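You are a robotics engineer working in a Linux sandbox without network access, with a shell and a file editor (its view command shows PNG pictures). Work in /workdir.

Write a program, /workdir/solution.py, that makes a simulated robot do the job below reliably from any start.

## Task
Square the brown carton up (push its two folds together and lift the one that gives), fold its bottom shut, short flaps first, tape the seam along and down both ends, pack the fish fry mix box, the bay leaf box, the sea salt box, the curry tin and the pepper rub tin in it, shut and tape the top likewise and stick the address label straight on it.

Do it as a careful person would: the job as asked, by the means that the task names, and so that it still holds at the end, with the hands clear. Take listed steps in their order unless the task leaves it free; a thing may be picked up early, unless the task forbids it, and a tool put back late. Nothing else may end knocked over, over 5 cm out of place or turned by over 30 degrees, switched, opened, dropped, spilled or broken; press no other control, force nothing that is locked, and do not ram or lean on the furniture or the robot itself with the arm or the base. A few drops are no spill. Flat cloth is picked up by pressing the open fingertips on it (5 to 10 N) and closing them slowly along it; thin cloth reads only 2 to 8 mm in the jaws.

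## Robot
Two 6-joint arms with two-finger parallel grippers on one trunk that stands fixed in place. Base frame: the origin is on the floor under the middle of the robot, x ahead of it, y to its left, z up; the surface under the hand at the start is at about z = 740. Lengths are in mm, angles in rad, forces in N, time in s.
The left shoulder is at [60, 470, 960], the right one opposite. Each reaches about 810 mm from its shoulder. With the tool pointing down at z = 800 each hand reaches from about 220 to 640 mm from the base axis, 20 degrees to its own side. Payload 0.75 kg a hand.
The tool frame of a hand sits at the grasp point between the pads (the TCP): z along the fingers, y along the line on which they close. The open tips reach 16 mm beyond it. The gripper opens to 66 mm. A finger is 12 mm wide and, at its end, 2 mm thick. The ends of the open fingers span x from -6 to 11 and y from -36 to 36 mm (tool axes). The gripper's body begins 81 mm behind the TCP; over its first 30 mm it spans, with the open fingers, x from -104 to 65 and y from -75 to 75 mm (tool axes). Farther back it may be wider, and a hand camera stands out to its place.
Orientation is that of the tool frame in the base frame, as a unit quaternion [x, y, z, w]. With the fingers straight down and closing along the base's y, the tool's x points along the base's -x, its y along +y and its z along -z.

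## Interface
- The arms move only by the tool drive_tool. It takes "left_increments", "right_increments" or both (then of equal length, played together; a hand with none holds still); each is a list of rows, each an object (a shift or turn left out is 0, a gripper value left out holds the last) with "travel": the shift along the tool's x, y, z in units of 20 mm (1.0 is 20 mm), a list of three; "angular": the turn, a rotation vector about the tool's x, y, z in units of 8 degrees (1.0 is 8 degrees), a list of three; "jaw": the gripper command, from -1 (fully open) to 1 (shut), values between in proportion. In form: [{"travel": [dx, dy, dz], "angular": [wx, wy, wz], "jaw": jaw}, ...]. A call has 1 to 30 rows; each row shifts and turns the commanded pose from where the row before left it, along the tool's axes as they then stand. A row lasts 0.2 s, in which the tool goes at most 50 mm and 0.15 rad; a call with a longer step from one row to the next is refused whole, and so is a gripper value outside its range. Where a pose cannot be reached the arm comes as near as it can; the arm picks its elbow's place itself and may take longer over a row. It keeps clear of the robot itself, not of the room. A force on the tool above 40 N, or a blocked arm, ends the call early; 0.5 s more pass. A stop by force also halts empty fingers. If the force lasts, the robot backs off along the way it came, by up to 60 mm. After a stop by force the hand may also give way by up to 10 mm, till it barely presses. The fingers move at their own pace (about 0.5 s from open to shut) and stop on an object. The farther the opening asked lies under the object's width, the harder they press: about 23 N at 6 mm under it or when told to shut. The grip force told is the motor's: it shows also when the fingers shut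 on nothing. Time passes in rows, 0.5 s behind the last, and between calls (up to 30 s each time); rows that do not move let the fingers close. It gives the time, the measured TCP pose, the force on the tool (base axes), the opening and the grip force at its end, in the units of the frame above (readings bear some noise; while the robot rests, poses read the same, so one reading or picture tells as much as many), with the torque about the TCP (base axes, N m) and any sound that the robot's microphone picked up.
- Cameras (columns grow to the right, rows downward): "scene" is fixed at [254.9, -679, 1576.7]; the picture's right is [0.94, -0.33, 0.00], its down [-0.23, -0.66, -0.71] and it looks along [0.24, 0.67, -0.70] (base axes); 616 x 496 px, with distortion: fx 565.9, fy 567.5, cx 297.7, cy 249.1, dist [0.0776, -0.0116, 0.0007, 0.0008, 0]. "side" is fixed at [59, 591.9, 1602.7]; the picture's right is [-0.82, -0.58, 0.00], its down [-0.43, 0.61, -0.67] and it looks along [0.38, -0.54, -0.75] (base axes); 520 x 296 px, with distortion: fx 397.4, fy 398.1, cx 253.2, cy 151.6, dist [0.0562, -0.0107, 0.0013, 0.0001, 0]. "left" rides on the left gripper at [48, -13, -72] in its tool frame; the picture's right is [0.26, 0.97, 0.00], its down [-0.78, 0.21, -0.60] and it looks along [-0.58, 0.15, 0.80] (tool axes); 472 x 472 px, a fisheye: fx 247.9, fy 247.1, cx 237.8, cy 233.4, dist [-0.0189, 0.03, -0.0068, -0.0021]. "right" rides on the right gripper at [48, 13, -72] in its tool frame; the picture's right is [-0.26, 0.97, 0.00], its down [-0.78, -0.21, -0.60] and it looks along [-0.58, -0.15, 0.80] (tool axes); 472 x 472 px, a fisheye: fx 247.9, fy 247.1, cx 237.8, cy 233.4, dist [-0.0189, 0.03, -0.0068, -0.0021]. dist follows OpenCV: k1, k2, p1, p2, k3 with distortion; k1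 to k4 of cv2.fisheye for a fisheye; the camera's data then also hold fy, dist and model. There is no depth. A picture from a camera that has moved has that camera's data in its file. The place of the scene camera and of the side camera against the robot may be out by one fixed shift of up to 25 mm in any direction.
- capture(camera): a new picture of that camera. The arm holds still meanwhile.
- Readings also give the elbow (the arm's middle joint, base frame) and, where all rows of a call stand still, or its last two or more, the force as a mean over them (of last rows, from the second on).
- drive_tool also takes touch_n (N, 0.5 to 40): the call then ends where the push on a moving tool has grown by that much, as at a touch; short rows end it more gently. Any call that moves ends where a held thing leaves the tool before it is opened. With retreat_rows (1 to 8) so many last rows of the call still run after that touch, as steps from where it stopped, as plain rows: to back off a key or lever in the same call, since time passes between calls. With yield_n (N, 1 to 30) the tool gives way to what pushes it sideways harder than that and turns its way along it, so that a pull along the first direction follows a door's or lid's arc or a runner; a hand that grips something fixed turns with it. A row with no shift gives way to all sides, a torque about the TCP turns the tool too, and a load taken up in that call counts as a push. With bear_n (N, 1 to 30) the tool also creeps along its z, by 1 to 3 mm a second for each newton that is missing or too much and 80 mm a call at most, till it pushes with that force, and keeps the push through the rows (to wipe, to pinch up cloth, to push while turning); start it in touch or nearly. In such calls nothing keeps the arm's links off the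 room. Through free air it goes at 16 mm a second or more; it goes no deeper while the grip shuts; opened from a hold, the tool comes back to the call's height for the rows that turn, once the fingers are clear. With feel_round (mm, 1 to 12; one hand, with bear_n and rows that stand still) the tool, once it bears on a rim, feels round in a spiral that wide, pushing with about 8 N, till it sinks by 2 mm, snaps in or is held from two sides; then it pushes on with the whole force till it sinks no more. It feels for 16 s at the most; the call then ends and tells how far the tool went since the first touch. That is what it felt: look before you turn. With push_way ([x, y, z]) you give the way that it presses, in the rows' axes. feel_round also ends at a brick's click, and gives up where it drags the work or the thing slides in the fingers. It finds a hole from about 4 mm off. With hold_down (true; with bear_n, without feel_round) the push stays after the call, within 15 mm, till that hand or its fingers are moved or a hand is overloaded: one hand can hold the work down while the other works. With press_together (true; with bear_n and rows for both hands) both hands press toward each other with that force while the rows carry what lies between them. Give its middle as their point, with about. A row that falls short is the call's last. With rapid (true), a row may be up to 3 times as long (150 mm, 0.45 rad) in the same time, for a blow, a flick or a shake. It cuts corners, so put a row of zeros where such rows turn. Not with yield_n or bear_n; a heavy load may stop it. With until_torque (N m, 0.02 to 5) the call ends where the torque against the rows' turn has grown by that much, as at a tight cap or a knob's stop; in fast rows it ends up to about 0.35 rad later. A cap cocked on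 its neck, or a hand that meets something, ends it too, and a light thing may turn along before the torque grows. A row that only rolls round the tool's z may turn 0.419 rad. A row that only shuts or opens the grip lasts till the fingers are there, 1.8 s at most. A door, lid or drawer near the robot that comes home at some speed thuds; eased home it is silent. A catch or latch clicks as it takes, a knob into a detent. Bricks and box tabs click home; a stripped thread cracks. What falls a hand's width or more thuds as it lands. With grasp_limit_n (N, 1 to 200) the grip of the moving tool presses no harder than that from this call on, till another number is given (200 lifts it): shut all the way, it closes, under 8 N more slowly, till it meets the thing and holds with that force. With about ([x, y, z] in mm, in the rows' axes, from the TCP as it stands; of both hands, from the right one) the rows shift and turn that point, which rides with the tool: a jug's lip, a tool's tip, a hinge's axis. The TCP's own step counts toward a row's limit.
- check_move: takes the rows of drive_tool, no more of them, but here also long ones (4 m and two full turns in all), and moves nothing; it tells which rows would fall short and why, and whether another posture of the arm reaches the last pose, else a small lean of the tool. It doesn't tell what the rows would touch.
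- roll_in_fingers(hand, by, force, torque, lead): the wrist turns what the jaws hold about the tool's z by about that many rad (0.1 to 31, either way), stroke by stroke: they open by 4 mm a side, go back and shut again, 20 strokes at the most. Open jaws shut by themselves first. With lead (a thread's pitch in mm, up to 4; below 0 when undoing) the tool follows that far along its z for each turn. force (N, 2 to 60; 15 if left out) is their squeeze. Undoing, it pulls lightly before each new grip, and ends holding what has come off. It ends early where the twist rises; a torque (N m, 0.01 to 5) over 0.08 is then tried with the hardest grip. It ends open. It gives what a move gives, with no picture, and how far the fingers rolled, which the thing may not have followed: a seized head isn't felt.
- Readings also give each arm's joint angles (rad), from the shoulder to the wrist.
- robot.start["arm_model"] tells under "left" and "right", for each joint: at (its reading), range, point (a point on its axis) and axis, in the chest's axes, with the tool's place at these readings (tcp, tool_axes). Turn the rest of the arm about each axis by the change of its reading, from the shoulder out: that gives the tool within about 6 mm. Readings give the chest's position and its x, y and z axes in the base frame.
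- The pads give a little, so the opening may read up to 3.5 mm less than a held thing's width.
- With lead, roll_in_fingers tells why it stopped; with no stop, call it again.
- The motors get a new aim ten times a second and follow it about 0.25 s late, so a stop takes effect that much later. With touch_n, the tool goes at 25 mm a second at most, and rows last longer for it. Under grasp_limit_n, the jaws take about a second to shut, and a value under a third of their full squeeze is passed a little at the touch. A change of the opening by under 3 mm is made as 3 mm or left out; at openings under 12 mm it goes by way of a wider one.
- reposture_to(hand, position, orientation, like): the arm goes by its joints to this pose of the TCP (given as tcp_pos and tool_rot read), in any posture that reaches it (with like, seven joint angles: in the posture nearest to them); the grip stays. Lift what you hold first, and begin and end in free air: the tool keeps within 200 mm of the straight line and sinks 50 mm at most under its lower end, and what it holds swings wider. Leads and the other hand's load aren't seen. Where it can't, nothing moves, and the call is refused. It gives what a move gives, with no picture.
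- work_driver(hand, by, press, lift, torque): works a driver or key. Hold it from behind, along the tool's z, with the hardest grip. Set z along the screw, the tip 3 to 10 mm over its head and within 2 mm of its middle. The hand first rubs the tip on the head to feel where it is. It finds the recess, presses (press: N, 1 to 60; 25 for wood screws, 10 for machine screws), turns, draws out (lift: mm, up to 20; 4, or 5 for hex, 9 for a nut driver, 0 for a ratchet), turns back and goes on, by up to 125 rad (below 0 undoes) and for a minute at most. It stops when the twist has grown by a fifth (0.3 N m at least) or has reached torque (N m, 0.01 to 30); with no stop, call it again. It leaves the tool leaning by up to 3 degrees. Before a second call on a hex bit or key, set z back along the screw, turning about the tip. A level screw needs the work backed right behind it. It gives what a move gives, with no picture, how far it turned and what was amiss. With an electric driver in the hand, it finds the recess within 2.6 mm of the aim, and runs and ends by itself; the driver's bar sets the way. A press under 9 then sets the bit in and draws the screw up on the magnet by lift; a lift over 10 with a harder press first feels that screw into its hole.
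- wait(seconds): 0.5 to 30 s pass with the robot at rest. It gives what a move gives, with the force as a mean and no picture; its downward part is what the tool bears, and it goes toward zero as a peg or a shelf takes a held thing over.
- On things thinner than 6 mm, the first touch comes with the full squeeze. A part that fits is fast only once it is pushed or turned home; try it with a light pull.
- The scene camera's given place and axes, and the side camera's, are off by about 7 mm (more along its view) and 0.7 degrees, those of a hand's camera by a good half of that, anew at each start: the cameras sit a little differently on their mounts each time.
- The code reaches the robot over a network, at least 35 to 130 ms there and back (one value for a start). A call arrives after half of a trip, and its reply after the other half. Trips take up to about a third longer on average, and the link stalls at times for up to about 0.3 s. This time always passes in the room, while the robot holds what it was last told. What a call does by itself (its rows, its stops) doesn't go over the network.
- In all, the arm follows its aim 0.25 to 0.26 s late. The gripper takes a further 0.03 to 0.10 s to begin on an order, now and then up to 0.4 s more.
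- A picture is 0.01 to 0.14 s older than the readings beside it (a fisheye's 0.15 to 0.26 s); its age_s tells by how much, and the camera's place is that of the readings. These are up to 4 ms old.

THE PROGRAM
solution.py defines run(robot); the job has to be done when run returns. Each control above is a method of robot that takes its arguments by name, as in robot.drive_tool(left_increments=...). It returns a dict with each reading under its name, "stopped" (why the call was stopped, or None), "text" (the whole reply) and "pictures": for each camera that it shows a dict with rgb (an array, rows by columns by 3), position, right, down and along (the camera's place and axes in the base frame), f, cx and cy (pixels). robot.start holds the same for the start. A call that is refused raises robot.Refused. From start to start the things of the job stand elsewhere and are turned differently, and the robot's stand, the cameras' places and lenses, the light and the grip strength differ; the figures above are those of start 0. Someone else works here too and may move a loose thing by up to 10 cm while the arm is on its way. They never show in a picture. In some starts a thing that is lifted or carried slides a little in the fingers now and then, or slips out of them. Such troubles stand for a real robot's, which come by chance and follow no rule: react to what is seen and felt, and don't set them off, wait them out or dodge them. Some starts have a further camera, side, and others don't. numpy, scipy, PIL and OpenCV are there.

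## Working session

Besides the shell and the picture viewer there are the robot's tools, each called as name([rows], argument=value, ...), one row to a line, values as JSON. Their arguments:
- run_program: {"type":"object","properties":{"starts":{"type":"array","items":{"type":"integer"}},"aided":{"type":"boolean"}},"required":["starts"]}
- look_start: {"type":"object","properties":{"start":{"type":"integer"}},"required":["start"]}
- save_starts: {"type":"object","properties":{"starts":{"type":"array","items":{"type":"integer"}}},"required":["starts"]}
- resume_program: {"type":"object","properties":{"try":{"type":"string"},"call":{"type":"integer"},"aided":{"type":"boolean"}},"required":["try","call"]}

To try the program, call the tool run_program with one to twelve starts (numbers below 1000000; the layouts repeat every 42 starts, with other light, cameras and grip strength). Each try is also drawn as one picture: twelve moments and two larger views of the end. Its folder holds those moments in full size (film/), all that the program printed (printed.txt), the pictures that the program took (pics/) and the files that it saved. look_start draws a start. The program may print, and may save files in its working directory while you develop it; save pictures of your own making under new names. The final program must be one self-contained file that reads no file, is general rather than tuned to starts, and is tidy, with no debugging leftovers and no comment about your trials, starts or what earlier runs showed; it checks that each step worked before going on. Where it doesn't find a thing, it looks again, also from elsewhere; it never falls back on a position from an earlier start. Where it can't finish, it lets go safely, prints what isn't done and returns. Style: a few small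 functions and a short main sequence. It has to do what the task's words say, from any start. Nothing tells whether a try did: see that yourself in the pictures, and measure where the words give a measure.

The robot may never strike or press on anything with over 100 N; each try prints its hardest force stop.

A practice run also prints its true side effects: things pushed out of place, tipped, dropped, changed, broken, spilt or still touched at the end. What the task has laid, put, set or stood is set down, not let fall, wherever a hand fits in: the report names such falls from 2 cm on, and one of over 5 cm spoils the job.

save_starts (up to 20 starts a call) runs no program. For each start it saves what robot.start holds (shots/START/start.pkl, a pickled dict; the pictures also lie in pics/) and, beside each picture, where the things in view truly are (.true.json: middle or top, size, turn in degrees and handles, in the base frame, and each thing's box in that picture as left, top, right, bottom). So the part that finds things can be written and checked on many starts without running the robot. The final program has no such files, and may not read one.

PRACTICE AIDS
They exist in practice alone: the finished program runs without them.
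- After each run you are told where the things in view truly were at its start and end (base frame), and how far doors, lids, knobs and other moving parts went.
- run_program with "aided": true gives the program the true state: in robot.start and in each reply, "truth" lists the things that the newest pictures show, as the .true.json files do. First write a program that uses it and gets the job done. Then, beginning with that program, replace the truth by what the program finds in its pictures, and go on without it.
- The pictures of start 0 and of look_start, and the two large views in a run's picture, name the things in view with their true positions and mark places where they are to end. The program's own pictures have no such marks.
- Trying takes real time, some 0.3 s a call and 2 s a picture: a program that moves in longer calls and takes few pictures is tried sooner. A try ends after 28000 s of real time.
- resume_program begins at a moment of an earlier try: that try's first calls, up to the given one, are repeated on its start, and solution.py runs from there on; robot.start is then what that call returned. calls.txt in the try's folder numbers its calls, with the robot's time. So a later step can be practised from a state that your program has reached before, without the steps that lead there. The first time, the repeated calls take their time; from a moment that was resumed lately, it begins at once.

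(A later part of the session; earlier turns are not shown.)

run_program(starts=[105,0,2,4,6,9], aided=true)

```text
start 105: the program ran to its end; ended at 328 s after 231 calls; force stops 0; side effects: parcel gun was pushed out of place; picture: runs/103_start105/film.png
truly, at the start (base frame, mm): brown carton middle [371.0, -119.0, 742.0], turned -105.0 degrees; fish fry mix box middle [335.0, 260.0, 772.0], turned 79.0 degrees; brown carton inside top [328.0, -108.0, 828.0], turned -105.0 degrees; bay leaf box middle [420.0, 187.0, 767.0], turned 79.0 degrees; sea salt box middle [537.0, 264.0, 769.0], turned 79.0 degrees; curry tin middle [445.0, 289.0, 772.0], turned 76.0 degrees; pepper rub tin middle [511.0, 162.0, 772.0], turned 76.0 degrees; address label middle [575.0, -504.0, 815.0], turned -94.0 degrees; seasoning board middle [427.0, 237.0, 746.0], turned 76.0 degrees; brown carton back wall middle [327.0, -283.0, 752.0], turned to 178.0 degrees (shut 90.0, open 0.0); brown carton left wall middle [380.0, -85.0, 749.0], turned to 2.0 degrees (shut 90.0, open 0.0); brown carton back top flap middle [418.0, -308.0, 752.0], turned to 0.0 degrees (shut 90.0, open 0.0); brown carton front top flap middle [462.0, -143.0, 742.0], turned to 0.0 degrees (shut 90.0, open 0.0); brown carton left top flap middle [467.0, -108.0, 749.0], turned to 0.0 degrees (shut 90.0, open 0.0); brown carton right wall middle [318.0, -317.0, 745.0], turned to 2.0 degrees (shut 90.0, open 0.0); brown carton back bottom flap middle [237.0, -259.0, 752.0], turned to 0.0 degrees (shut 90.0, open 0.0)
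truly, at the end (base frame, mm): brown carton middle [381.0, -103.0, 742.0], turned -108.0 degrees; fish fry mix box middle [335.0, 260.0, 772.0], turned 79.0 degrees; brown carton inside top [339.0, -89.0, 829.0], turned -108.0 degrees; bay leaf box middle [420.0, 187.0, 767.0], turned 79.0 degrees; sea salt box middle [537.0, 264.0, 769.0], turned 79.0 degrees; curry tin middle [445.0, 289.0, 772.0], turned 76.0 degrees; pepper rub tin middle [511.0, 162.0, 772.0], turned 76.0 degrees; address label middle [575.0, -504.0, 815.0], turned -94.0 degrees; brown carton left wall middle [392.0, -69.0, 749.0], turned to 2.0 degrees (shut 90.0, open 0.0); brown carton right wall middle [317.0, -298.0, 745.0], turned to 2.0 degrees (shut 90.0, open 0.0); brown carton back wall middle [328.0, -264.0, 752.0], turned to 178.0 degrees (shut 90.0, open 0.0); brown carton left bottom flap middle [307.0, -41.0, 749.0], turned to -0.9 degrees (shut 90.0, open 0.0); brown carton right top flap middle [402.0, -326.0, 745.0], turned to 0.1 degrees (shut 90.0, open 0.0); brown carton right bottom flap middle [231.0, -269.0, 745.0], turned to -0.2 degrees (shut 90.0, open 0.0); brown carton left top flap middle [477.0, -98.0, 748.0], turned to 0.1 degrees (shut 90.0, open 0.0); brown carton back top flap middle [417.0, -294.0, 751.0], turned to 0.3 degrees (shut 90.0, open 0.0)
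truly, parts that move: brown carton back wall turns from 90 (shut) to 0 (open) degrees: 178 at the start, 171.1 to 178 on the way, 178 at the end; brown carton left wall turns from 90 (shut) to 0 (open) degrees: 2 at the start, 2 to 8.9 on the way, 2 at the end; brown carton back top flap turns from 90 (shut) to 0 (open) degrees: 0 at the start, 0 to 0.3 on the way, 0.3 at the end; brown carton front top flap turns from 90 (shut) to 0 (open) degrees: 0 at the start, 0 to 0.1 on the way, 0.1 at the end; brown carton left top flap turns from 90 (shut) to 0 (open) degrees: 0 at the start, 0 to 0.1 on the way, 0.1 at the end; brown carton right wall turns from 90 (shut) to 0 (open) degrees: 2 at the start, 2 to 8.9 on the way, 2 at the end; brown carton back bottom flap turns from 90 (shut) to 0 (open) degrees: 0 at the start, 0 to 0.6 on the way, 0.6 at the end; brown carton right bottom flap turns from 90 (shut) to 0 (open) degrees: -0 at the start, -4.9 to -0 on the way, -0.2 at the end

start 0: the program ran to its end; ended at 1039 s after 684 calls; force stops 0; side effects: none; picture: runs/103_start0/film.png
truly, at the start (base frame, mm): brown carton middle [369.0, -12.0, 742.0], turned -65.0 degrees; fish fry mix box middle [594.0, 417.0, 772.0], turned -20.0 degrees; brown carton inside top [329.0, -30.0, 828.0], turned -65.0 degrees; bay leaf box middle [510.0, 344.0, 767.0], turned -20.0 degrees; sea salt box middle [568.0, 217.0, 769.0], turned -20.0 degrees; curry tin middle [607.0, 304.0, 772.0], turned -23.0 degrees; pepper rub tin middle [471.0, 258.0, 772.0], turned -23.0 degrees; address label middle [654.0, -401.0, 815.0], turned -87.0 degrees; brown carton front bottom flap middle [284.0, -51.0, 742.0], turned to 0.0 degrees (shut 90.0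, open 0.0); brown carton left bottom flap middle [273.0, -17.0, 749.0], turned to 0.0 degrees (shut 90.0, open 0.0); brown carton left wall middle [355.0, 20.0, 749.0], turned to 2.0 degrees (shut 90.0, open 0.0); brown carton back wall middle [440.0, -166.0, 752.0], turned to 178.0 degrees (shut 90.0, open 0.0); brown carton back bottom flap middle [355.0, -205.0, 752.0], turned to 0.0 degrees (shut 90.0, open 0.0); brown carton left top flap middle [437.0, 57.0, 749.0], turned to 0.0 degrees (shut 90.0, open 0.0); brown carton front top flap middle [455.0, 27.0, 742.0], turned to 0.0 degrees (shut 90.0, open 0.0); brown carton right bottom flap middle [373.0, -236.0, 745.0], turned to -0.0 degrees (shut 90.0, open 0.0)
truly, at the end (base frame, mm): brown carton middle [451.0, -34.0, 792.0], turned -41.0 degrees; fish fry mix box middle [416.0, -157.0, 767.0], turned -41.0 degrees; brown carton inside top [394.0, -99.0, 748.0], turned -41.0 degrees; bay leaf box middle [377.0, -27.0, 762.0], turned -41.0 degrees; sea salt box middle [332.0, -85.0, 765.0], turned -43.0 degrees; curry tin middle [482.0, -121.0, 767.0], turned -94.0 degrees; pepper rub tin middle [436.0, -70.0, 765.0], turned -105.0 degrees; address label middle [358.0, -125.0, 845.0], turned 51.0 degrees; brown carton left top flap middle [335.0, -48.0, 839.0], turned to 89.9 degrees (shut 90.0, open 0.0); brown carton left wall middle [302.0, -20.0, 792.0], turned to 89.7 degrees (shut 90.0, open 0.0); brown carton back top flap middle [366.0, -133.0, 843.0], turned to 90.0 degrees (shut 90.0, open 0.0); brown carton front top flap middle [423.0, -66.0, 843.0], turned to 90.2 degrees (shut 90.0, open 0.0); brown carton back wall middle [338.0, -166.0, 792.0], turned to 90.3 degrees (shut 90.0, open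 0.0); brown carton right top flap middle [454.0, -151.0, 839.0], turned to 89.9 degrees (shut 90.0, open 0.0); brown carton left bottom flap middle [335.0, -48.0, 745.0], turned to 89.7 degrees (shut 90.0, open 0.0); red tape gun middle [432.0, -399.0, 769.0], turned 19.0 degrees
truly, parts that move: brown carton front bottom flap turns from 90 (shut) to 0 (open) degrees: 0 at the start, 0 to 90.3 on the way, 90 at the end; brown carton left bottom flap turns from 90 (shut) to 0 (open) degrees: 0 at the start, 0 to 90 on the way, 89.7 at the end; brown carton left wall turns from 90 (shut) to 0 (open) degrees: 2 at the start, 2 to 134.9 on the way, 89.7 at the end; brown carton back wall turns from 90 (shut) to 0 (open) degrees: 178 at the start, 45.1 to 178 on the way, 90.3 at the end; brown carton back bottom flap turns from 90 (shut) to 0 (open) degrees: 0 at the start, 0 to 90.3 on the way, 90 at the end; brown carton left top flap turns from 90 (shut) to 0 (open) degrees: 0 at the start, -1.1 to 90 on the way, 89.9 at the end; brown carton front top flap turns from 90 (shut) to 0 (open) degrees: 0 at the start, -3.3 to 90.3 on the way, 90.2 at the end; brown carton right bottom flap turns from 90 (shut) to 0 (open) degrees: -0 at the start, -0 to 90 on the way, 89.7 at the end

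start 2: the program ran to its end; ended at 1428 s after 937 calls; force stops 0; side effects: none; picture: runs/103_start2/film.png
truly, at the start (base frame, mm): brown carton middle [353.0, -15.0, 742.0], turned -93.0 degrees; fish fry mix box middle [380.0, 366.0, 772.0], turned 103.0 degrees; brown carton inside top [308.0, -12.0, 828.0], turned -93.0 degrees; bay leaf box middle [487.0, 334.0, 767.0], turned 103.0 degrees; sea salt box middle [563.0, 451.0, 769.0], turned 103.0 degrees; curry tin middle [469.0, 437.0, 772.0], turned 100.0 degrees; pepper rub tin middle [581.0, 348.0, 772.0], turned 100.0 degrees; address label middle [698.0, -396.0, 815.0], turned -73.0 degrees; brown carton left bottom flap middle [265.0, 26.0, 749.0], turned to 0.0 degrees (shut 90.0, open 0.0); brown carton front bottom flap middle [259.0, -9.0, 742.0], turned to 0.0 degrees (shut 90.0, open 0.0); brown carton left wall middle [355.0, 20.0, 749.0], turned to 2.0 degrees (shut 90.0, open 0.0); brown carton back bottom flap middle [249.0, -179.0, 752.0], turned to 0.0 degrees (shut 90.0, open 0.0); brown carton left top flap middle [445.0, 15.0, 749.0], turned to 0.0 degrees (shut 90.0, open 0.0); brown carton back wall middle [343.0, -184.0, 752.0], turned to 178.0 degrees (shut 90.0, open 0.0); brown carton front top flap middle [447.0, -20.0, 742.0], turned to 0.0 degrees (shut 90.0, open 0.0); seasoning board middle [473.0, 382.0, 746.0], turned 100.0 degrees
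truly, at the end (base frame, mm): brown carton middle [437.0, -27.0, 792.0], turned -36.0 degrees; fish fry mix box middle [407.0, -154.0, 767.0], turned -37.0 degrees; brown carton inside top [386.0, -97.0, 748.0], turned -36.0 degrees; bay leaf box middle [363.0, -25.0, 762.0], turned 143.0 degrees; sea salt box middle [321.0, -92.0, 765.0], turned -35.0 degrees; curry tin middle [425.0, -68.0, 765.0], turned -174.0 degrees; pepper rub tin middle [472.0, -107.0, 767.0], turned 18.0 degrees; address label middle [698.0, -396.0, 815.0], turned -73.0 degrees; brown carton front top flap middle [411.0, -62.0, 843.0], turned to 90.2 degrees (shut 90.0, open 0.0); brown carton left top flap middle [324.0, -51.0, 839.0], turned to 89.9 degrees (shut 90.0, open 0.0); brown carton back top flap middle [363.0, -135.0, 843.0], turned to 90.1 degrees (shut 90.0, open 0.0); brown carton right top flap middle [450.0, -145.0, 839.0], turned to 89.9 degrees (shut 90.0, open 0.0); brown carton left wall middle [289.0, -27.0, 792.0], turned to 88.8 degrees (shut 90.0, open 0.0); red tape gun middle [443.0, -462.0, 769.0], turned -32.0 degrees; brown carton back wall middle [338.0, -170.0, 792.0], turned to 91.2 degrees (shut 90.0, open 0.0); brown carton front bottom flap middle [411.0, -62.0, 742.0], turned to 90.0 degrees (shut 90.0, open 0.0)
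truly, parts that move: brown carton left bottom flap turns from 90 (shut) to 0 (open) degrees: 0 at the start, -3.9 to 97.1 on the way, 89.7 at the end; brown carton front bottom flap turns from 90 (shut) to 0 (open) degrees: 0 at the start, 0 to 90.3 on the way, 90 at the end; brown carton left wall turns from 90 (shut) to 0 (open) degrees: 2 at the start, 2 to 135 on the way, 88.8 at the end; brown carton back bottom flap turns from 90 (shut) to 0 (open) degrees: 0 at the start, 0 to 90.3 on the way, 90 at the end; brown carton left top flap turns from 90 (shut) to 0 (open) degrees: 0 at the start, 0 to 90 on the way, 89.9 at the end; brown carton back wall turns from 90 (shut) to 0 (open) degrees: 178 at the start, 45 to 178 on the way, 91.2 at the end; brown carton front top flap turns from 90 (shut) to 0 (open) degrees: 0 at the start, -4.8 to 90.3 on the way, 90.2 at the end; brown carton right wall turns from 90 (shut) to 0 (open) degrees: 2 at the start, 2 to 135 on the way, 88.7 at the end

start 4: the program ran to its end; ended at 1421 s after 930 calls; force stops 0; side effects: none; picture: runs/103_start4/film.png
truly, at the start (base frame, mm): brown carton middle [445.0, 55.0, 742.0], turned -90.0 degrees; fish fry mix box middle [417.0, 334.0, 772.0], turned -177.0 degrees; brown carton inside top [400.0, 55.0, 828.0], turned -90.0 degrees; bay leaf box middle [467.0, 434.0, 767.0], turned -177.0 degrees; sea salt box middle [364.0, 529.0, 769.0], turned -177.0 degrees; curry tin middle [362.0, 434.0, 772.0], turned -180.0 degrees; pepper rub tin middle [469.0, 529.0, 772.0], turned -180.0 degrees; address label middle [689.0, -330.0, 815.0], turned -90.0 degrees; seasoning board middle [417.0, 429.0, 746.0], turned -180.0 degrees; brown carton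 front bottom flap middle [351.0, 55.0, 742.0], turned to 0.0 degrees (shut 90.0, open 0.0); brown carton left bottom flap middle [355.0, 90.0, 749.0], turned to 0.0 degrees (shut 90.0, open 0.0); brown carton back bottom flap middle [351.0, -115.0, 752.0], turned to 0.0 degrees (shut 90.0, open 0.0); brown carton left wall middle [445.0, 90.0, 749.0], turned to 2.0 degrees (shut 90.0, open 0.0); brown carton back wall middle [445.0, -115.0, 752.0], turned to 178.0 degrees (shut 90.0, open 0.0); brown carton left top flap middle [535.0, 90.0, 749.0], turned to 0.0 degrees (shut 90.0, open 0.0); brown carton front top flap middle [539.0, 55.0, 742.0], turned to 0.0 degrees (shut 90.0, open 0.0)
truly, at the end (base frame, mm): brown carton middle [451.0, -27.0, 792.0], turned -38.0 degrees; fish fry mix box middle [417.0, -147.0, 767.0], turned -38.0 degrees; brown carton inside top [398.0, -96.0, 748.0], turned -38.0 degrees; bay leaf box middle [371.0, -20.0, 762.0], turned 138.0 degrees; sea salt box middle [327.0, -81.0, 765.0], turned 144.0 degrees; curry tin middle [442.0, -63.0, 765.0], turned -103.0 degrees; pepper rub tin middle [478.0, -106.0, 767.0], turned 37.0 degrees; address label middle [689.0, -330.0, 815.0], turned -90.0 degrees; brown carton front top flap middle [425.0, -61.0, 843.0], turned to 90.2 degrees (shut 90.0, open 0.0); brown carton left top flap middle [336.0, -48.0, 839.0], turned to 89.9 degrees (shut 90.0, open 0.0); brown carton back top flap middle [372.0, -131.0, 843.0], turned to 90.0 degrees (shut 90.0, open 0.0); brown carton right top flap middle [461.0, -144.0, 839.0], turned to 89.9 degrees (shut 90.0, open 0.0); brown carton left wall middle [302.0, -22.0, 792.0], turned to 89.7 degrees (shut 90.0, open 0.0); red tape gun middle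 [462.0, -454.0, 769.0], turned -30.0 degrees; brown carton back wall middle [345.0, -165.0, 792.0], turned to 90.3 degrees (shut 90.0, open 0.0); brown carton left bottom flap middle [336.0, -48.0, 745.0], turned to 89.7 degrees (shut 90.0, open 0.0)
truly, parts that move: brown carton front bottom flap turns from 90 (shut) to 0 (open) degrees: 0 at the start, 0 to 90.3 on the way, 90 at the end; brown carton left bottom flap turns from 90 (shut) to 0 (open) degrees: 0 at the start, -0.9 to 90 on the way, 89.7 at the end; brown carton back bottom flap turns from 90 (shut) to 0 (open) degrees: 0 at the start, 0 to 90.3 on the way, 90 at the end; brown carton left wall turns from 90 (shut) to 0 (open) degrees: 2 at the start, 2 to 135 on the way, 89.7 at the end; brown carton back wall turns from 90 (shut) to 0 (open) degrees: 178 at the start, 45 to 178 on the way, 90.3 at the end; brown carton left top flap turns from 90 (shut) to 0 (open) degrees: 0 at the start, 0 to 90 on the way, 89.9 at the end; brown carton front top flap turns from 90 (shut) to 0 (open) degrees: 0 at the start, -3.9 to 90.3 on the way, 90.2 at the end; brown carton right bottom flap turns from 90 (shut) to 0 (open) degrees: -0 at the start, -0 to 90 on the way, 89.7 at the end

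start 6: the program ran to its end; ended at 1024 s after 651 calls; force stops 0; side effects: none; picture: runs/103_start6/film.png
truly, at the start (base frame, mm): brown carton middle [421.0, -62.0, 742.0], turned -72.0 degrees; fish fry mix box middle [400.0, 232.0, 772.0], turned 137.0 degrees; brown carton inside top [379.0, -76.0, 828.0], turned -72.0 degrees; bay leaf box middle [507.0, 266.0, 767.0], turned 137.0 degrees; sea salt box middle [503.0, 406.0, 769.0], turned 137.0 degrees; curry tin middle [433.0, 341.0, 772.0], turned 134.0 degrees; pepper rub tin middle [576.0, 331.0, 772.0], turned 134.0 degrees; address label middle [733.0, -449.0, 815.0], turned -98.0 degrees; seasoning board middle [468.0, 298.0, 746.0], turned 134.0 degrees; brown carton left bottom flap middle [325.0, -56.0, 749.0], turned to 0.0 degrees (shut 90.0, open 0.0); brown carton front bottom flap middle [332.0, -91.0, 742.0], turned to 0.0 degrees (shut 90.0, open 0.0); brown carton left wall middle [411.0, -29.0, 749.0], turned to 2.0 degrees (shut 90.0, open 0.0); brown carton back bottom flap middle [383.0, -253.0, 752.0], turned to 0.0 degrees (shut 90.0, open 0.0); brown carton left top flap middle [497.0, -2.0, 749.0], turned to 0.0 degrees (shut 90.0, open 0.0); brown carton front top flap middle [511.0, -34.0, 742.0], turned to 0.0 degrees (shut 90.0, open 0.0); brown carton back wall middle [473.0, -224.0, 752.0], turned to 178.0 degrees (shut 90.0, open 0.0)
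truly, at the end (base frame, mm): brown carton middle [460.0, -31.0, 792.0], turned -41.0 degrees; fish fry mix box middle [421.0, -149.0, 767.0], turned 139.0 degrees; brown carton inside top [403.0, -96.0, 748.0], turned -41.0 degrees; bay leaf box middle [380.0, -19.0, 762.0], turned 137.0 degrees; sea salt box middle [337.0, -75.0, 765.0], turned 141.0 degrees; curry tin middle [441.0, -64.0, 763.0], turned 3.0 degrees; pepper rub tin middle [487.0, -110.0, 767.0], turned 40.0 degrees; address label middle [369.0, -120.0, 845.0], turned 50.0 degrees; brown carton left top flap middle [344.0, -45.0, 839.0], turned to 89.9 degrees (shut 90.0, open 0.0); brown carton left wall middle [312.0, -17.0, 792.0], turned to 89.6 degrees (shut 90.0, open 0.0); brown carton back top flap middle [375.0, -130.0, 843.0], turned to 90.0 degrees (shut 90.0, open 0.0); brown carton front top flap middle [432.0, -64.0, 843.0], turned to 90.2 degrees (shut 90.0, open 0.0); brown carton back wall middle [347.0, -163.0, 792.0], turned to 90.4 degrees (shut 90.0, open 0.0); brown carton right top flap middle [463.0, -149.0, 839.0], turned to 89.9 degrees (shut 90.0, open 0.0); brown carton left bottom flap middle [344.0, -45.0, 745.0], turned to 89.7 degrees (shut 90.0, open 0.0); brown carton back bottom flap middle [375.0, -130.0, 742.0], turned to 90.0 degrees (shut 90.0, open 0.0)
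truly, parts that move: brown carton left bottom flap turns from 90 (shut) to 0 (open) degrees: 0 at the start, -2.5 to 90 on the way, 89.7 at the end; brown carton front bottom flap turns from 90 (shut) to 0 (open) degrees: 0 at the start, 0 to 90.3 on the way, 90 at the end; brown carton left wall turns from 90 (shut) to 0 (open) degrees: 2 at the start, 2 to 135 on the way, 89.6 at the end; brown carton back bottom flap turns from 90 (shut) to 0 (open) degrees: 0 at the start, 0 to 90.3 on the way, 90 at the end; brown carton left top flap turns from 90 (shut) to 0 (open) degrees: 0 at the start, 0 to 90 on the way, 89.9 at the end; brown carton front top flap turns from 90 (shut) to 0 (open) degrees: 0 at the start, -3.4 to 90.3 on the way, 90.2 at the end; brown carton back wall turns from 90 (shut) to 0 (open) degrees: 178 at the start, 45 to 178 on the way, 90.4 at the end; brown carton back top flap turns from 90 (shut) to 0 (open) degrees: 0 at the start, -0.7 to 90.3 on the way, 90 at the end

start 9: the program ran to its end; ended at 1203 s after 783 calls; force stops 0; side effects: none; picture: runs/103_start9/film.png
truly, at the start (base frame, mm): brown carton middle [426.0, 13.0, 742.0], turned -98.0 degrees; fish fry mix box middle [358.0, 376.0, 772.0], turned 78.0 degrees; brown carton inside top [382.0, 19.0, 828.0], turned -98.0 degrees; bay leaf box middle [443.0, 303.0, 767.0], turned 78.0 degrees; sea salt box middle [561.0, 379.0, 769.0], turned 78.0 degrees; curry tin middle [469.0, 405.0, 772.0], turned 75.0 degrees; pepper rub tin middle [534.0, 277.0, 772.0], turned 75.0 degrees; address label middle [702.0, -318.0, 815.0], turned -95.0 degrees; brown carton front bottom flap middle [333.0, 26.0, 742.0], turned to 0.0 degrees (shut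 90.0, open 0.0); brown carton left bottom flap middle [342.0, 60.0, 749.0], turned to 0.0 degrees (shut 90.0, open 0.0); brown carton left wall middle [431.0, 48.0, 749.0], turned to 2.0 degrees (shut 90.0, open 0.0); brown carton back bottom flap middle [309.0, -142.0, 752.0], turned to 0.0 degrees (shut 90.0, open 0.0); brown carton back wall middle [402.0, -155.0, 752.0], turned to 178.0 degrees (shut 90.0, open 0.0); brown carton right bottom flap middle [308.0, -177.0, 745.0], turned to -0.0 degrees (shut 90.0, open 0.0); brown carton left top flap middle [520.0, 35.0, 749.0], turned to 0.0 degrees (shut 90.0, open 0.0); brown carton front top flap middle [519.0, 0.0, 742.0], turned to 0.0 degrees (shut 90.0, open 0.0)
truly, at the end (base frame, mm): brown carton middle [443.0, -47.0, 792.0], turned -36.0 degrees; fish fry mix box middle [417.0, -170.0, 767.0], turned -37.0 degrees; brown carton inside top [392.0, -117.0, 748.0], turned -36.0 degrees; bay leaf box middle [371.0, -42.0, 762.0], turned 144.0 degrees; sea salt box middle [325.0, -110.0, 765.0], turned 145.0 degrees; curry tin middle [426.0, -85.0, 763.0], turned 172.0 degrees; pepper rub tin middle [480.0, -127.0, 767.0], turned 10.0 degrees; address label middle [367.0, -145.0, 845.0], turned 54.0 degrees; brown carton left top flap middle [329.0, -71.0, 839.0], turned to 89.9 degrees (shut 90.0, open 0.0); brown carton left wall middle [294.0, -46.0, 792.0], turned to 89.6 degrees (shut 90.0, open 0.0); brown carton front top flap middle [418.0, -82.0, 843.0], turned to 90.2 degrees (shut 90.0, open 0.0); brown carton back top flap middle [368.0, -153.0, 843.0], turned to 90.0 degrees (shut 90.0, open 0.0); brown carton back wall middle [342.0, -188.0, 792.0], turned to 90.4 degrees (shut 90.0,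 open 0.0); brown carton left bottom flap middle [329.0, -71.0, 745.0], turned to 89.7 degrees (shut 90.0, open 0.0); brown carton right top flap middle [456.0, -164.0, 839.0], turned to 89.9 degrees (shut 90.0, open 0.0); red tape gun middle [443.0, -384.0, 769.0], turned 5.0 degrees
truly, parts that move: brown carton front bottom flap turns from 90 (shut) to 0 (open) degrees: 0 at the start, -1.2 to 90.3 on the way, 90 at the end; brown carton left bottom flap turns from 90 (shut) to 0 (open) degrees: 0 at the start, -2.1 to 90 on the way, 89.7 at the end; brown carton left wall turns from 90 (shut) to 0 (open) degrees: 2 at the start, 2 to 135 on the way, 89.6 at the end; brown carton back bottom flap turns from 90 (shut) to 0 (open) degrees: 0 at the start, -3.1 to 90.3 on the way, 90 at the end; brown carton back wall turns from 90 (shut) to 0 (open) degrees: 178 at the start, 45 to 178 on the way, 90.4 at the end; brown carton right bottom flap turns from 90 (shut) to 0 (open) degrees: -0 at the start, -0 to 90 on the way, 89.7 at the end; brown carton left top flap turns from 90 (shut) to 0 (open) degrees: 0 at the start, -0.1 to 90 on the way, 89.9 at the end; brown carton front top flap turns from 90 (shut) to 0 (open) degrees: 0 at the start, -3 to 90.3 on the way, 90.2 at the end
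```

```bash
cd /workdir; grep -h "silent\|Trouble\|Not done\|CHECKPOINT end\|heard: snap, \|! in" runs/103_start{105,0,2,4,6,9}/out.txt | cut -c1-150; python3 tools/tape2.py 103; python3 tools/crack.py 103
```

```text
Trouble in squaring the carton up: the carton has not opened
94 ! in square_up>crack_open C [375.1, -118.0, 742.0] -106.0 0 LW=2
Trouble in squaring the carton up: the carton has not opened
127 ! in square_up>crack_open C [379.1, -115.0, 742.0] -107.0 0 LW=2
Trouble in squaring the carton up: the carton has not opened
160 ! in square_up>crack_open C [381.1, -112.0, 742.0] -108.0 0 FBF=1 LBF=-1 LW=2
Trouble in squaring the carton up: the carton has not opened
193 ! in square_up>crack_open C [381.1, -109.0, 742.0] -108.0 0 LW=2
Trouble in squaring the carton up: the carton has not opened
226 ! in square_up>crack_open C [380.1, -105.0, 742.0] -108.0 0 LW=2
== CHECKPOINT end call 231 t 327.9
   silent 0 False 16 -6.0
   silent 1 False 16 -16.0
== CHECKPOINT end call 684 t 1038.6
   silent 0 False 17 -6.0
  [556] heard: snap, rip
   silent 1 True 16 -6.0
Trouble in taping the top: the tape is not stuck all along the seam
614 ! in tape>tape_seam C [451.6, -33.2, 792.0] -42.0 90 BTF=90 FBF=90 FTF=90 LBF=90 LTF=90 LW=89 RTF=90
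  [665] heard: snap, rip
   silent 0 True 16 -6.0
Trouble in taping the top: the tape is not stuck all along the seam
707 ! in tape>tape_seam C [454.6, -22.2, 792.0] -43.0 90 BTF=90 FBF=90 FTF=90 LBF=90 LTF=90 LW=89 RTF=90
Trouble in taping the top: the box has been moved
727 ! in tape>place_box>carry_box>reach_box>check_still>check_still C [454.6, -22.2, 792.0] -43.0 90 BTF=90 FTF=90 LBF=90 LTF=90 LW=89 RBF=90 RTF=90
  [794] heard: snap, rip
   silent 0 True 16 -6.0
Trouble in taping the top: the tape is not stuck all along the seam
837 ! in tape>tape_seam C [440.6, -31.2, 792.0] -35.0 90 BTF=90 FBF=90 FTF=90 LBF=90 LTF=90 LW=89 RTF=90
  [888] heard: snap, rip
   silent 0 True 17 -6.0
Trouble in taping the top: the tape is not stuck all along the seam
932 ! in tape>tape_seam C [443.6, -20.2, 792.0] -36.0 90 BTF=90 FBF=90 FTF=90 LBF=90 LTF=90 LW=89 RTF=90
== CHECKPOINT end call 937 t 1428.4
   silent 0 False 16 -6.0
  [535] heard: snap, rip
   silent 0 True 16 -6.0
Trouble in taping the top: the tape is not stuck all along the seam
578 ! in tape>tape_seam C [456.1, -36.5, 792.0] -42.0 90 BTF=90 FBF=90 FTF=90 LBF=90 LTF=90 LW=90 RTF=90
  [631] heard: snap, rip
  [669] heard: snap, rip
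   silent 0 True 20 -16.0
Trouble in taping the top: the tape is not stuck all along the seam
681 ! in tape>tape_seam C [458.1, -26.5, 792.0] -43.0 90 BTF=90 FTF=90 LBF=90 LTF=90 LW=90 RTF=90
Trouble in taping the top: the box has been moved
701 ! in tape>place_box>carry_box>reach_box>check_still>check_still C [458.1, -26.5, 792.0] -43.0 90 BTF=90 FTF=90 LBF=90 LTF=90 LW=90 RBF=90 RTF=90
  [759] heard: snap, rip
   silent 0 True 17 -16.0
Trouble in taping the top: the tape is not stuck all along the seam
809 ! in tape>tape_seam C [447.1, -39.5, 792.0] -37.0 90 BTF=90 FTF=90 LBF=90 LTF=90 LW=90 RTF=90
  [861] heard: snap, rip
   silent 1 True 15 -6.0
Trouble in taping the top: the tape is not stuck all along the seam
925 ! in tape>tape_seam C [450.1, -30.5, 792.0] -38.0 90 BTF=90 FTF=90 LBF=90 LTF=90 LW=90 RTF=90
== CHECKPOINT end call 930 t 1420.9
   silent 0 False 16 -6.0
   silent 0 False 16 -6.0
== CHECKPOINT end call 651 t 1024.1
   silent 0 False 16 -6.0
  [552] heard: snap, rip, snap, rip
   silent 0 True 17 -16.0
Trouble in taping the top: the tape is not stuck all along the seam
564 ! in tape>tape_seam C [450.7, -36.2, 792.0] -42.0 90 BTF=90 FBF=90 FTF=90 LBF=90 LTF=90 LW=90 RTF=90
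   silent 0 False 16 -16.0
Trouble in sticking the label on: the box has been moved
678 ! in stick_label>place_box>carry_box>reach_box>check_still>check_still C [452.7, -24.2, 792.0] -43.0 90 BTF=90 FTF=90 LBF=90 LTF=90 LW=90 RBF=90 R
Trouble in sticking the label on: the box has been moved
691 ! in stick_label>place_box>carry_box>reach_box>check_still>check_still C [452.7, -24.2, 792.0] -43.0 90 BTF=90 FTF=90 LBF=90 LTF=90 LW=90 RBF=90 R
== CHECKPOINT end call 783 t 1202.3
103/0   170 875  |  -1 -2  0 = -2 |   2  2 -0 =  4 |  -5  2  3 = -0 |  -8  3  5 =  0 | -11  3  6 = -1 dyaw 0>-1 rips 16
103/0   503 792  |   7 -4  2 =  4 |   4  2  2 =  7 |  -9  4  4 = -1 | -19 12 11 =  3 | -24  4 13 = -6 dyaw 0>-3 rips 16
103/2   168 875  |   3  1 -3 =  1 |   9  4 -3 = 10 | -17  6  0 =-10 | -19  6  2 =-11 | -23  4  2 =-16 dyaw -0>1 rips 17
103/2   526 792  |   4 -2 -4 = -2 |  10  1 -4 =  7 |  -2  6 -0 =  4 |  -7  8  5 =  6 | -14  3  9 = -1 dyaw -1>-3 rips 15
103/2   640 792  |   4 -1 -5 = -2 |   2 -1 -4 = -2 |  -5 -1 -1 = -7 |  -9  0  4 = -5 | -11  1  7 = -3 dyaw -1>-3 rips 16
103/2   764 792  |   6 -1 -5 = -1 |   5  1 -5 =  2 |  -5  4 -2 = -3 |  -8  2  2 = -4 | -10 -1  5 = -7 dyaw -1>-2 rips 16
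103/2   862 792  |   3 -1 -5 = -3 |   4  4 -4 =  4 |  -4  6 -1 =  0 |  -8  6  4 =  1 | -15  1  6 = -7 dyaw -1>-3 rips 16
103/4   164 875  |  -5 -5  3 = -7 |   4 -1  1 =  5 |  -6  1  3 = -2 |  -8  2  3 = -3 | -10  0  2 = -8 dyaw 2>0 rips 16
103/4   510 792  |  -1 -5  2 = -3 |   4 -1  1 =  5 |  -5  1  4 =  0 | -10  1  7 = -2 |  -9  3  9 =  3 dyaw 1>-2 rips 16
103/4   607 792  |   1 -6  1 = -4 |   3 -1  1 =  3 |  -9  4  1 = -4 | -19  6  3 = -9 | -19  7  4 = -9 dyaw 1>-1 rips 17
103/4   734 792  |   1 -7  1 = -4 |   6 -1  1 =  7 | -10  4  1 = -5 | -17  6  4 = -7 | -17 11  5 = -1 dyaw 1>-1 rips 16
103/4   835 792  |  -0 -4  1 = -3 |   3 -1 -0 =  2 |  -4  1  1 = -2 | -12  9  1 = -2 | -11  3  2 = -6 dyaw 1>-0 rips 15
103/6   164 875  |   1 -1  0 =  0 |  -1 -0 -0 = -2 |  -6  1  3 = -2 |  -9  1  4 = -3 |  -9  4  4 = -1 dyaw 1>0 rips 16
103/6   481 792  |   1 -1  1 =  1 |  -1  1  0 =  0 |  -5  2  4 =  0 |  -9  2  7 =  1 | -10  4  9 =  4 dyaw 1>-2 rips 16
103/9   168 875  |  -1 -3  1 = -3 |   2  1  0 =  3 |  -6  1  1 = -4 |  -8  1  1 = -5 | -13 -2  1 =-15 dyaw 2>0 rips 16
103/9   492 792  |   1 -7  0 = -5 |   9  2  0 = 12 | -10  6  3 = -1 | -17  6  9 = -2 | -22  2 11 = -9 dyaw 0>-2 rips 16
103/9   593 792  |  -3 -5 -0 = -8 |   9  2 -0 = 12 | -10  3  1 = -5 | -19  5  4 = -9 | -15 -1  6 = -9 dyaw 0>-1 rips 16
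103/0    95 yaw -66 (371  -10) b-10 | z 5.8  8.7 s409 F 31 17 lw 2 t0 | z 5.0 24.1 s408 F  9 19 lw 7 t0 | z10.5 47.7 s405 F  0 10 lw16 t1
103/105  89 yaw-105 (375 -121) b-10 | z 1.9 11.4 s411 F 28 22 lw 2 t0 | z 1.0 31.4 s410 F  8 17 lw 9 t0 | z 6.6 53.8 s411 F  5  7 lw 6 t8
103/105 122 yaw-107 (380 -117) b -9 | z 2.2 11.3 s411 F 28 20 lw 2 t0 | z 0.9 31.3 s410 F  7 16 lw 9 t0 | z 7.1 54.3 s411 F  6  7 lw 6 t8
103/105 155 yaw-108 (383 -114) b -7 | z 3.4 11.5 s411 F 28 22 lw 2 t0 | z 3.5 30.9 s410 F  9 17 lw 9 t0 | z 7.8 53.7 s411 F  5  8 lw 6 t7
103/105 188 yaw-108 (383 -110) b -7 | z 3.8 11.2 s410 F 25 22 lw 2 t0 | z 3.4 30.8 s409 F  8 16 lw 9 t0 | z 8.9 53.2 s411 F  6  6 lw 6 t8
103/105 221 yaw-108 (382 -107) b -8 | z 3.2 10.8 s410 F 24 21 lw 2 t0 | z 3.4 31.2 s410 F  9 16 lw 9 t0 | z 9.2 52.3 s411 F  5  6 lw 6 t7
103/2    91 yaw -94 (354  -13) b -7 | z 3.6 10.7 s412 F 23 22 lw 2 t0 | z 3.5 28.2 s411 F 12 21 lw 8 t0 | z 5.8 56.3 s406 F  6  7 lw18 t0
103/4    89 yaw -91 (449   58) b-11 | z 1.3 12.5 s408 F 25 21 lw 2 t0 | z 0.9 23.9 s407 F 12 18 lw 6 t0 | z 3.4 51.9 s404 F  6  5 lw17 t1
103/6    89 yaw -73 (424  -62) b -9 | z 7.3 10.7 s410 F 31 17 lw 2 t0 | z 6.8 25.9 s409 F  9 19 lw 7 t0 | z 6.8 48.3 s407 F -1 12 lw15 t0
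103/9    93 yaw -98 (429   14) b-10 | z 4.4 11.7 s410 F 24 20 lw 3 t0 | z 4.3 26.5 s410 F 13 19 lw 8 t0 | z 4.6 55.4 s406 F  6  5 lw18 t0
```

```bash
cd /workdir && cat tools/tape.py | head -30; python3 tools/tape.py 103_start2 538 562 | cut -c1-150; python3 tools/tape.py 103_start4 522 540 | cut -c1-150;  python3 tools/tape.py 103_start9 535 556 | cut -c1-150; grep -c "snap, rip" runs/10[12]*/out.txt
```

```text
# tape.py run a b : true roller in true box frame per call
import sys
exec(open('/workdir/tools/lib.py').read())
d='/workdir/runs/'+sys.argv[1]; a,b=int(sys.argv[2]),int(sys.argv[3])
st=pickle.load(open(max(glob.glob(d+'/state_*.pkl'),key=lambda f:int(f.split('_')[-1][:-4])),'rb')); off=st['offset']
arm=object.__new__(Arm); arm.__dict__.update(st['arms']['right']); S=[{k:v for k,v in s.items() if k!='views'} for s in records(d)]
dev=open('/workdir/src/dev.py').read(); exec(dev[dev.index('def true_box'):dev.index('def keep(rig')])
class B: pass
rig=B(); rig.robot=B(); rig.right=arm; rips=0
for n,name,r in pickle.load(open(d+'/log.pkl','rb')):
    if a<=n<=b and name=='drive_tool':
        rig.robot.now={t['name']:{k:(np.add(v,off) if k in('centre','pivot','handles','top') and len(v) else v) for k,v in t.items()} for t in r.get('truth',[])}
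        arm.update(r); H=[s['found'] for s in S if s['tag']=='held tape gun' and s['n']<=n]; box=[s['found'] for s in S if s['tag']=='box' and s['n']<=n and s['found'] is not None][-1]
        if not H: continue
        H=H[-1]; Ht=true_hold(rig,H); Bt=true_box(rig,box); G=inv(Bt)@arm.pose@inv(Ht); rips+=str(r.get('heard')).count('rip')
        print(n,'bel',apply(inv(box)@arm.pose@inv(H),ROLLER).round().astype(int),'true',apply(G,ROLLER).round().astype(int),'pitch %.0f'%(np.arctan2(-G[2,0],-G[0,0])/DEG),'roll %.0f yaw %.0f'%(G[2,2]/DEG,G[0,2]/DEG),'F',(box[:3,:3].T@arm.force).round().astype(int),'sl %.2f'%arm.slack(arm.read),r.get('heard') or '')
538 bel [-430  271  -38] true [-415  249  -30] pitch 1 roll 57 yaw -2 F [1 2 4] sl 0.49 
539 bel [-431  271  -41] true [-415  249  -31] pitch 1 roll 57 yaw -2 F [ 1 -1  0] sl 0.48 
540 bel [-430  272  -42] true [-415  249  -31] pitch 1 roll 57 yaw -2 F [-1 -3 -1] sl 0.48 
541 bel [-430  276  -42] true [-415  247  -31] pitch 1 roll 57 yaw -2 F [-1 -3  0] sl 0.48 
542 bel [-409  268  -64] true [-402  290  -36] pitch 38 roll -2 yaw 31 F [-1 -5 -1] sl 0.48 
543 bel [-396  280   34] true [-391  294   60] pitch 41 roll -2 yaw 30 F [ 2  0 -9] sl 0.32 
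545 bel [-167    1   91] true [-171   -1   88] pitch 109 roll -2 yaw 1 F [ 9  9 -5] sl 0.83 
546 bel [-152   -3   25] true [-156   -5   22] pitch 108 roll -3 yaw 2 F [-2 -1  0] sl 0.67 
548 bel [-129    3    6] true [-139    1    2] pitch 108 roll -2 yaw 3 F [-13  -8  -7] sl 0.66 
549 bel [-120    1    7] true [-139   -1   -2] pitch 105 roll -2 yaw 2 F [-8 -4 -5] sl 0.67 
550 bel [-111   -2   10] true [-139   -4   -4] pitch 103 roll -3 yaw 1 F [-11  -6  -5] sl 0.67 rip
551 bel [-135    5    8] true [-141   -2    3] pitch 108 roll -5 yaw 2 F [ 3  4 -6] sl 0.67 
552 bel [-140    2   42] true [-145   -6   37] pitch 108 roll -5 yaw 2 F [-3 -4 -2] sl 0.71 
554 bel [-132    7   39] true [-142   -1   36] pitch 108 roll -4 yaw 3 F [-1  3 -9] sl 0.73 
555 bel [-123    4   42] true [-141   -4   34] pitch 107 roll -4 yaw 2 F [-2  4 -8] sl 0.74 
556 bel [-115    3   45] true [-141   -4   31] pitch 104 roll -4 yaw 2 F [-4  3 -7] sl 0.75 snap, rip
557 bel [-141    4   49] true [-143  -10   46] pitch 110 roll -7 yaw 3 F [ 8  8 -5] sl 0.76 
558 bel [-147    6   75] true [-149   -6   74] pitch 100 roll -6 yaw 1 F [-9 -9 -3] sl 0.66 
559 bel [-110    1   81] true [-111  -12   81] pitch 90 roll -7 yaw 1 F [-2 -5 -2] sl 0.42 
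561 bel [-110   13   64] true [-110   10   69] pitch 89 roll -3 yaw 0 F [ 0 -1 -2] sl 0.47 
562 bel [-110   16   62] true [-110   12   67] pitch 89 roll -3 yaw 0 F [1 2 1] sl 0.48 
522 bel [-420  261  -31] true [-409  249  -23] pitch -0 roll 57 yaw 0 F [-3 -1  1] sl 0.40 
523 bel [-401  272  -54] true [-393  293  -36] pitch 38 roll 2 yaw 27 F [-2 -4 -3] sl 0.47 
524 bel [-393  280   45] true [-384  300   62] pitch 41 roll 3 yaw 27 F [  2  -2 -11] sl 0.19 
526 bel [-171    2   92] true [-176    3   93] pitch 109 roll -1 yaw 4 F [10  7 -6] sl 0.79 
527 bel [-150   -4   24] true [-153    0   25] pitch 109 roll -1 yaw 4 F [-1  0  0] sl 0.62 
529 bel [-131   -1    5] true [-141   -3    1] pitch 108 roll -2 yaw 5 F [-11  -9  -7] sl 0.58 
530 bel [-122   -4    6] true [-139   -4   -2] pitch 106 roll -1 yaw 4 F [-12  -7  -6] sl 0.58 rip
531 bel [-138   -1    9] true [-144   -5    6] pitch 108 roll -3 yaw 4 F [ 4  5 -5] sl 0.59 
532 bel [-142   -4   40] true [-149  -10   37] pitch 108 roll -4 yaw 4 F [-3 -3 -2] sl 0.62 
534 bel [-132    3   39] true [-140    0   36] pitch 108 roll -3 yaw 4 F [-10 -10  -7] sl 0.64 
535 bel [-128    3   41] true [-140    0   35] pitch 107 roll -3 yaw 5 F [-13  -8  -6] sl 0.64 snap, rip
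536 bel [-142    6   47] true [-143   -2   46] pitch 110 roll -4 yaw 4 F [ 6  6 -5] sl 0.67 
537 bel [-145    4   72] true [-146   -2   72] pitch 100 roll -4 yaw 4 F [-7 -9 -4] sl 0.56 
538 bel [-110    4   76] true [-110   -3   76] pitch 90 roll -4 yaw 3 F [-2 -7 -2] sl 0.32 
540 bel [-112   13   62] true [-111   13   66] pitch 90 roll -0 yaw 3 F [ 3  8 -5] sl 0.36 
535 bel [-24  -8  65] true [-28   2  69] pitch 90 roll 1 yaw 0 F [-1  0 -8] sl 0.45 
536 bel [-24  -8  65] true [-27   3  70] pitch 90 roll 2 yaw 0 F [ 0  0 -8] sl 0.45 
537 bel [-13 -16  60] true [-16  -5  65] pitch 89 roll 0 yaw 1 F [-3 -4  9] sl 0.39 rip
538 bel [  8 -17  60] true [ 6 -4 65] pitch 89 roll 1 yaw 1 F [-3 -5  9] sl 0.38 rip
539 bel [ 30 -18  60] true [28 -4 65] pitch 89 roll 1 yaw 1 F [-2 -4  8] sl 0.38 rip
540 bel [ 48 -17  60] true [46 -3 65] pitch 89 roll 1 yaw 1 F [-3 -2  7] sl 0.39 rip
541 bel [ 69 -17  61] true [68 -2 65] pitch 89 roll 1 yaw 0 F [-2  3  7] sl 0.39 rip
542 bel [ 90 -19  61] true [88 -4 65] pitch 89 roll 0 yaw 1 F [-3  5  6] sl 0.41 rip
543 bel [108 -20  61] true [107  -5  65] pitch 89 roll 0 yaw 1 F [-3  5  6] sl 0.43 rip
544 bel [115 -13  67] true [113   2  72] pitch 89 roll 2 yaw 1 F [-2  5 -8] sl 0.48 
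545 bel [157 -19  61] true [159   0  63] pitch 34 roll 1 yaw 2 F [-12  11  -3] sl 0.36 
546 bel [157 -20  44] true [160  -2  46] pitch 34 roll 1 yaw 2 F [ 0  1 -1] sl 0.36 
548 bel [132 -21  31] true [134  -6  30] pitch 33 roll 2 yaw 0 F [ 15 -11  -6] sl 0.40 rip
549 bel [140 -26  41] true [143 -13  38] pitch 35 roll 0 yaw 1 F [-10   8  -4] sl 0.39 
550 bel [143 -27  15] true [147 -14  12] pitch 35 roll 0 yaw 1 F [1 0 0] sl 0.35 
552 bel [130 -20   9] true [136  -9   4] pitch 35 roll 1 yaw -0 F [ 15 -10  -7] sl 0.38 snap, rip, snap, rip
553 bel [138 -25  19] true [144 -13  14] pitch 35 roll -0 yaw 0 F [-11  10  -3] sl 0.37 
554 bel [165 -23   7] true [173 -11   2] pitch 45 roll 0 yaw -0 F [ 12 -11  -7] sl 0.44 
555 bel [183 -25  35] true [187 -16  34] pitch 70 roll -1 yaw -1 F [  8 -11  -4] sl 0.81 
556 bel [190 -24  74] true [196 -18  75] pitch 80 roll -2 yaw -1 F [  8 -11  -3] sl 0.74 snap
runs/101_start112/out.txt:0
runs/101_start122/out.txt:0
runs/101_start152/out.txt:2
runs/101_start155/out.txt:0
runs/101_start45/out.txt:1
runs/101_start96/out.txt:0
runs/102_start105/out.txt:0
runs/102_start112/out.txt:0
runs/102_start47/out.txt:0
runs/102_start49/out.txt:2
runs/102_start50/out.txt:0
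runs/102_start60/out.txt:0
runs/102_start66/out.txt:1
runs/102_start77/out.txt:1
```

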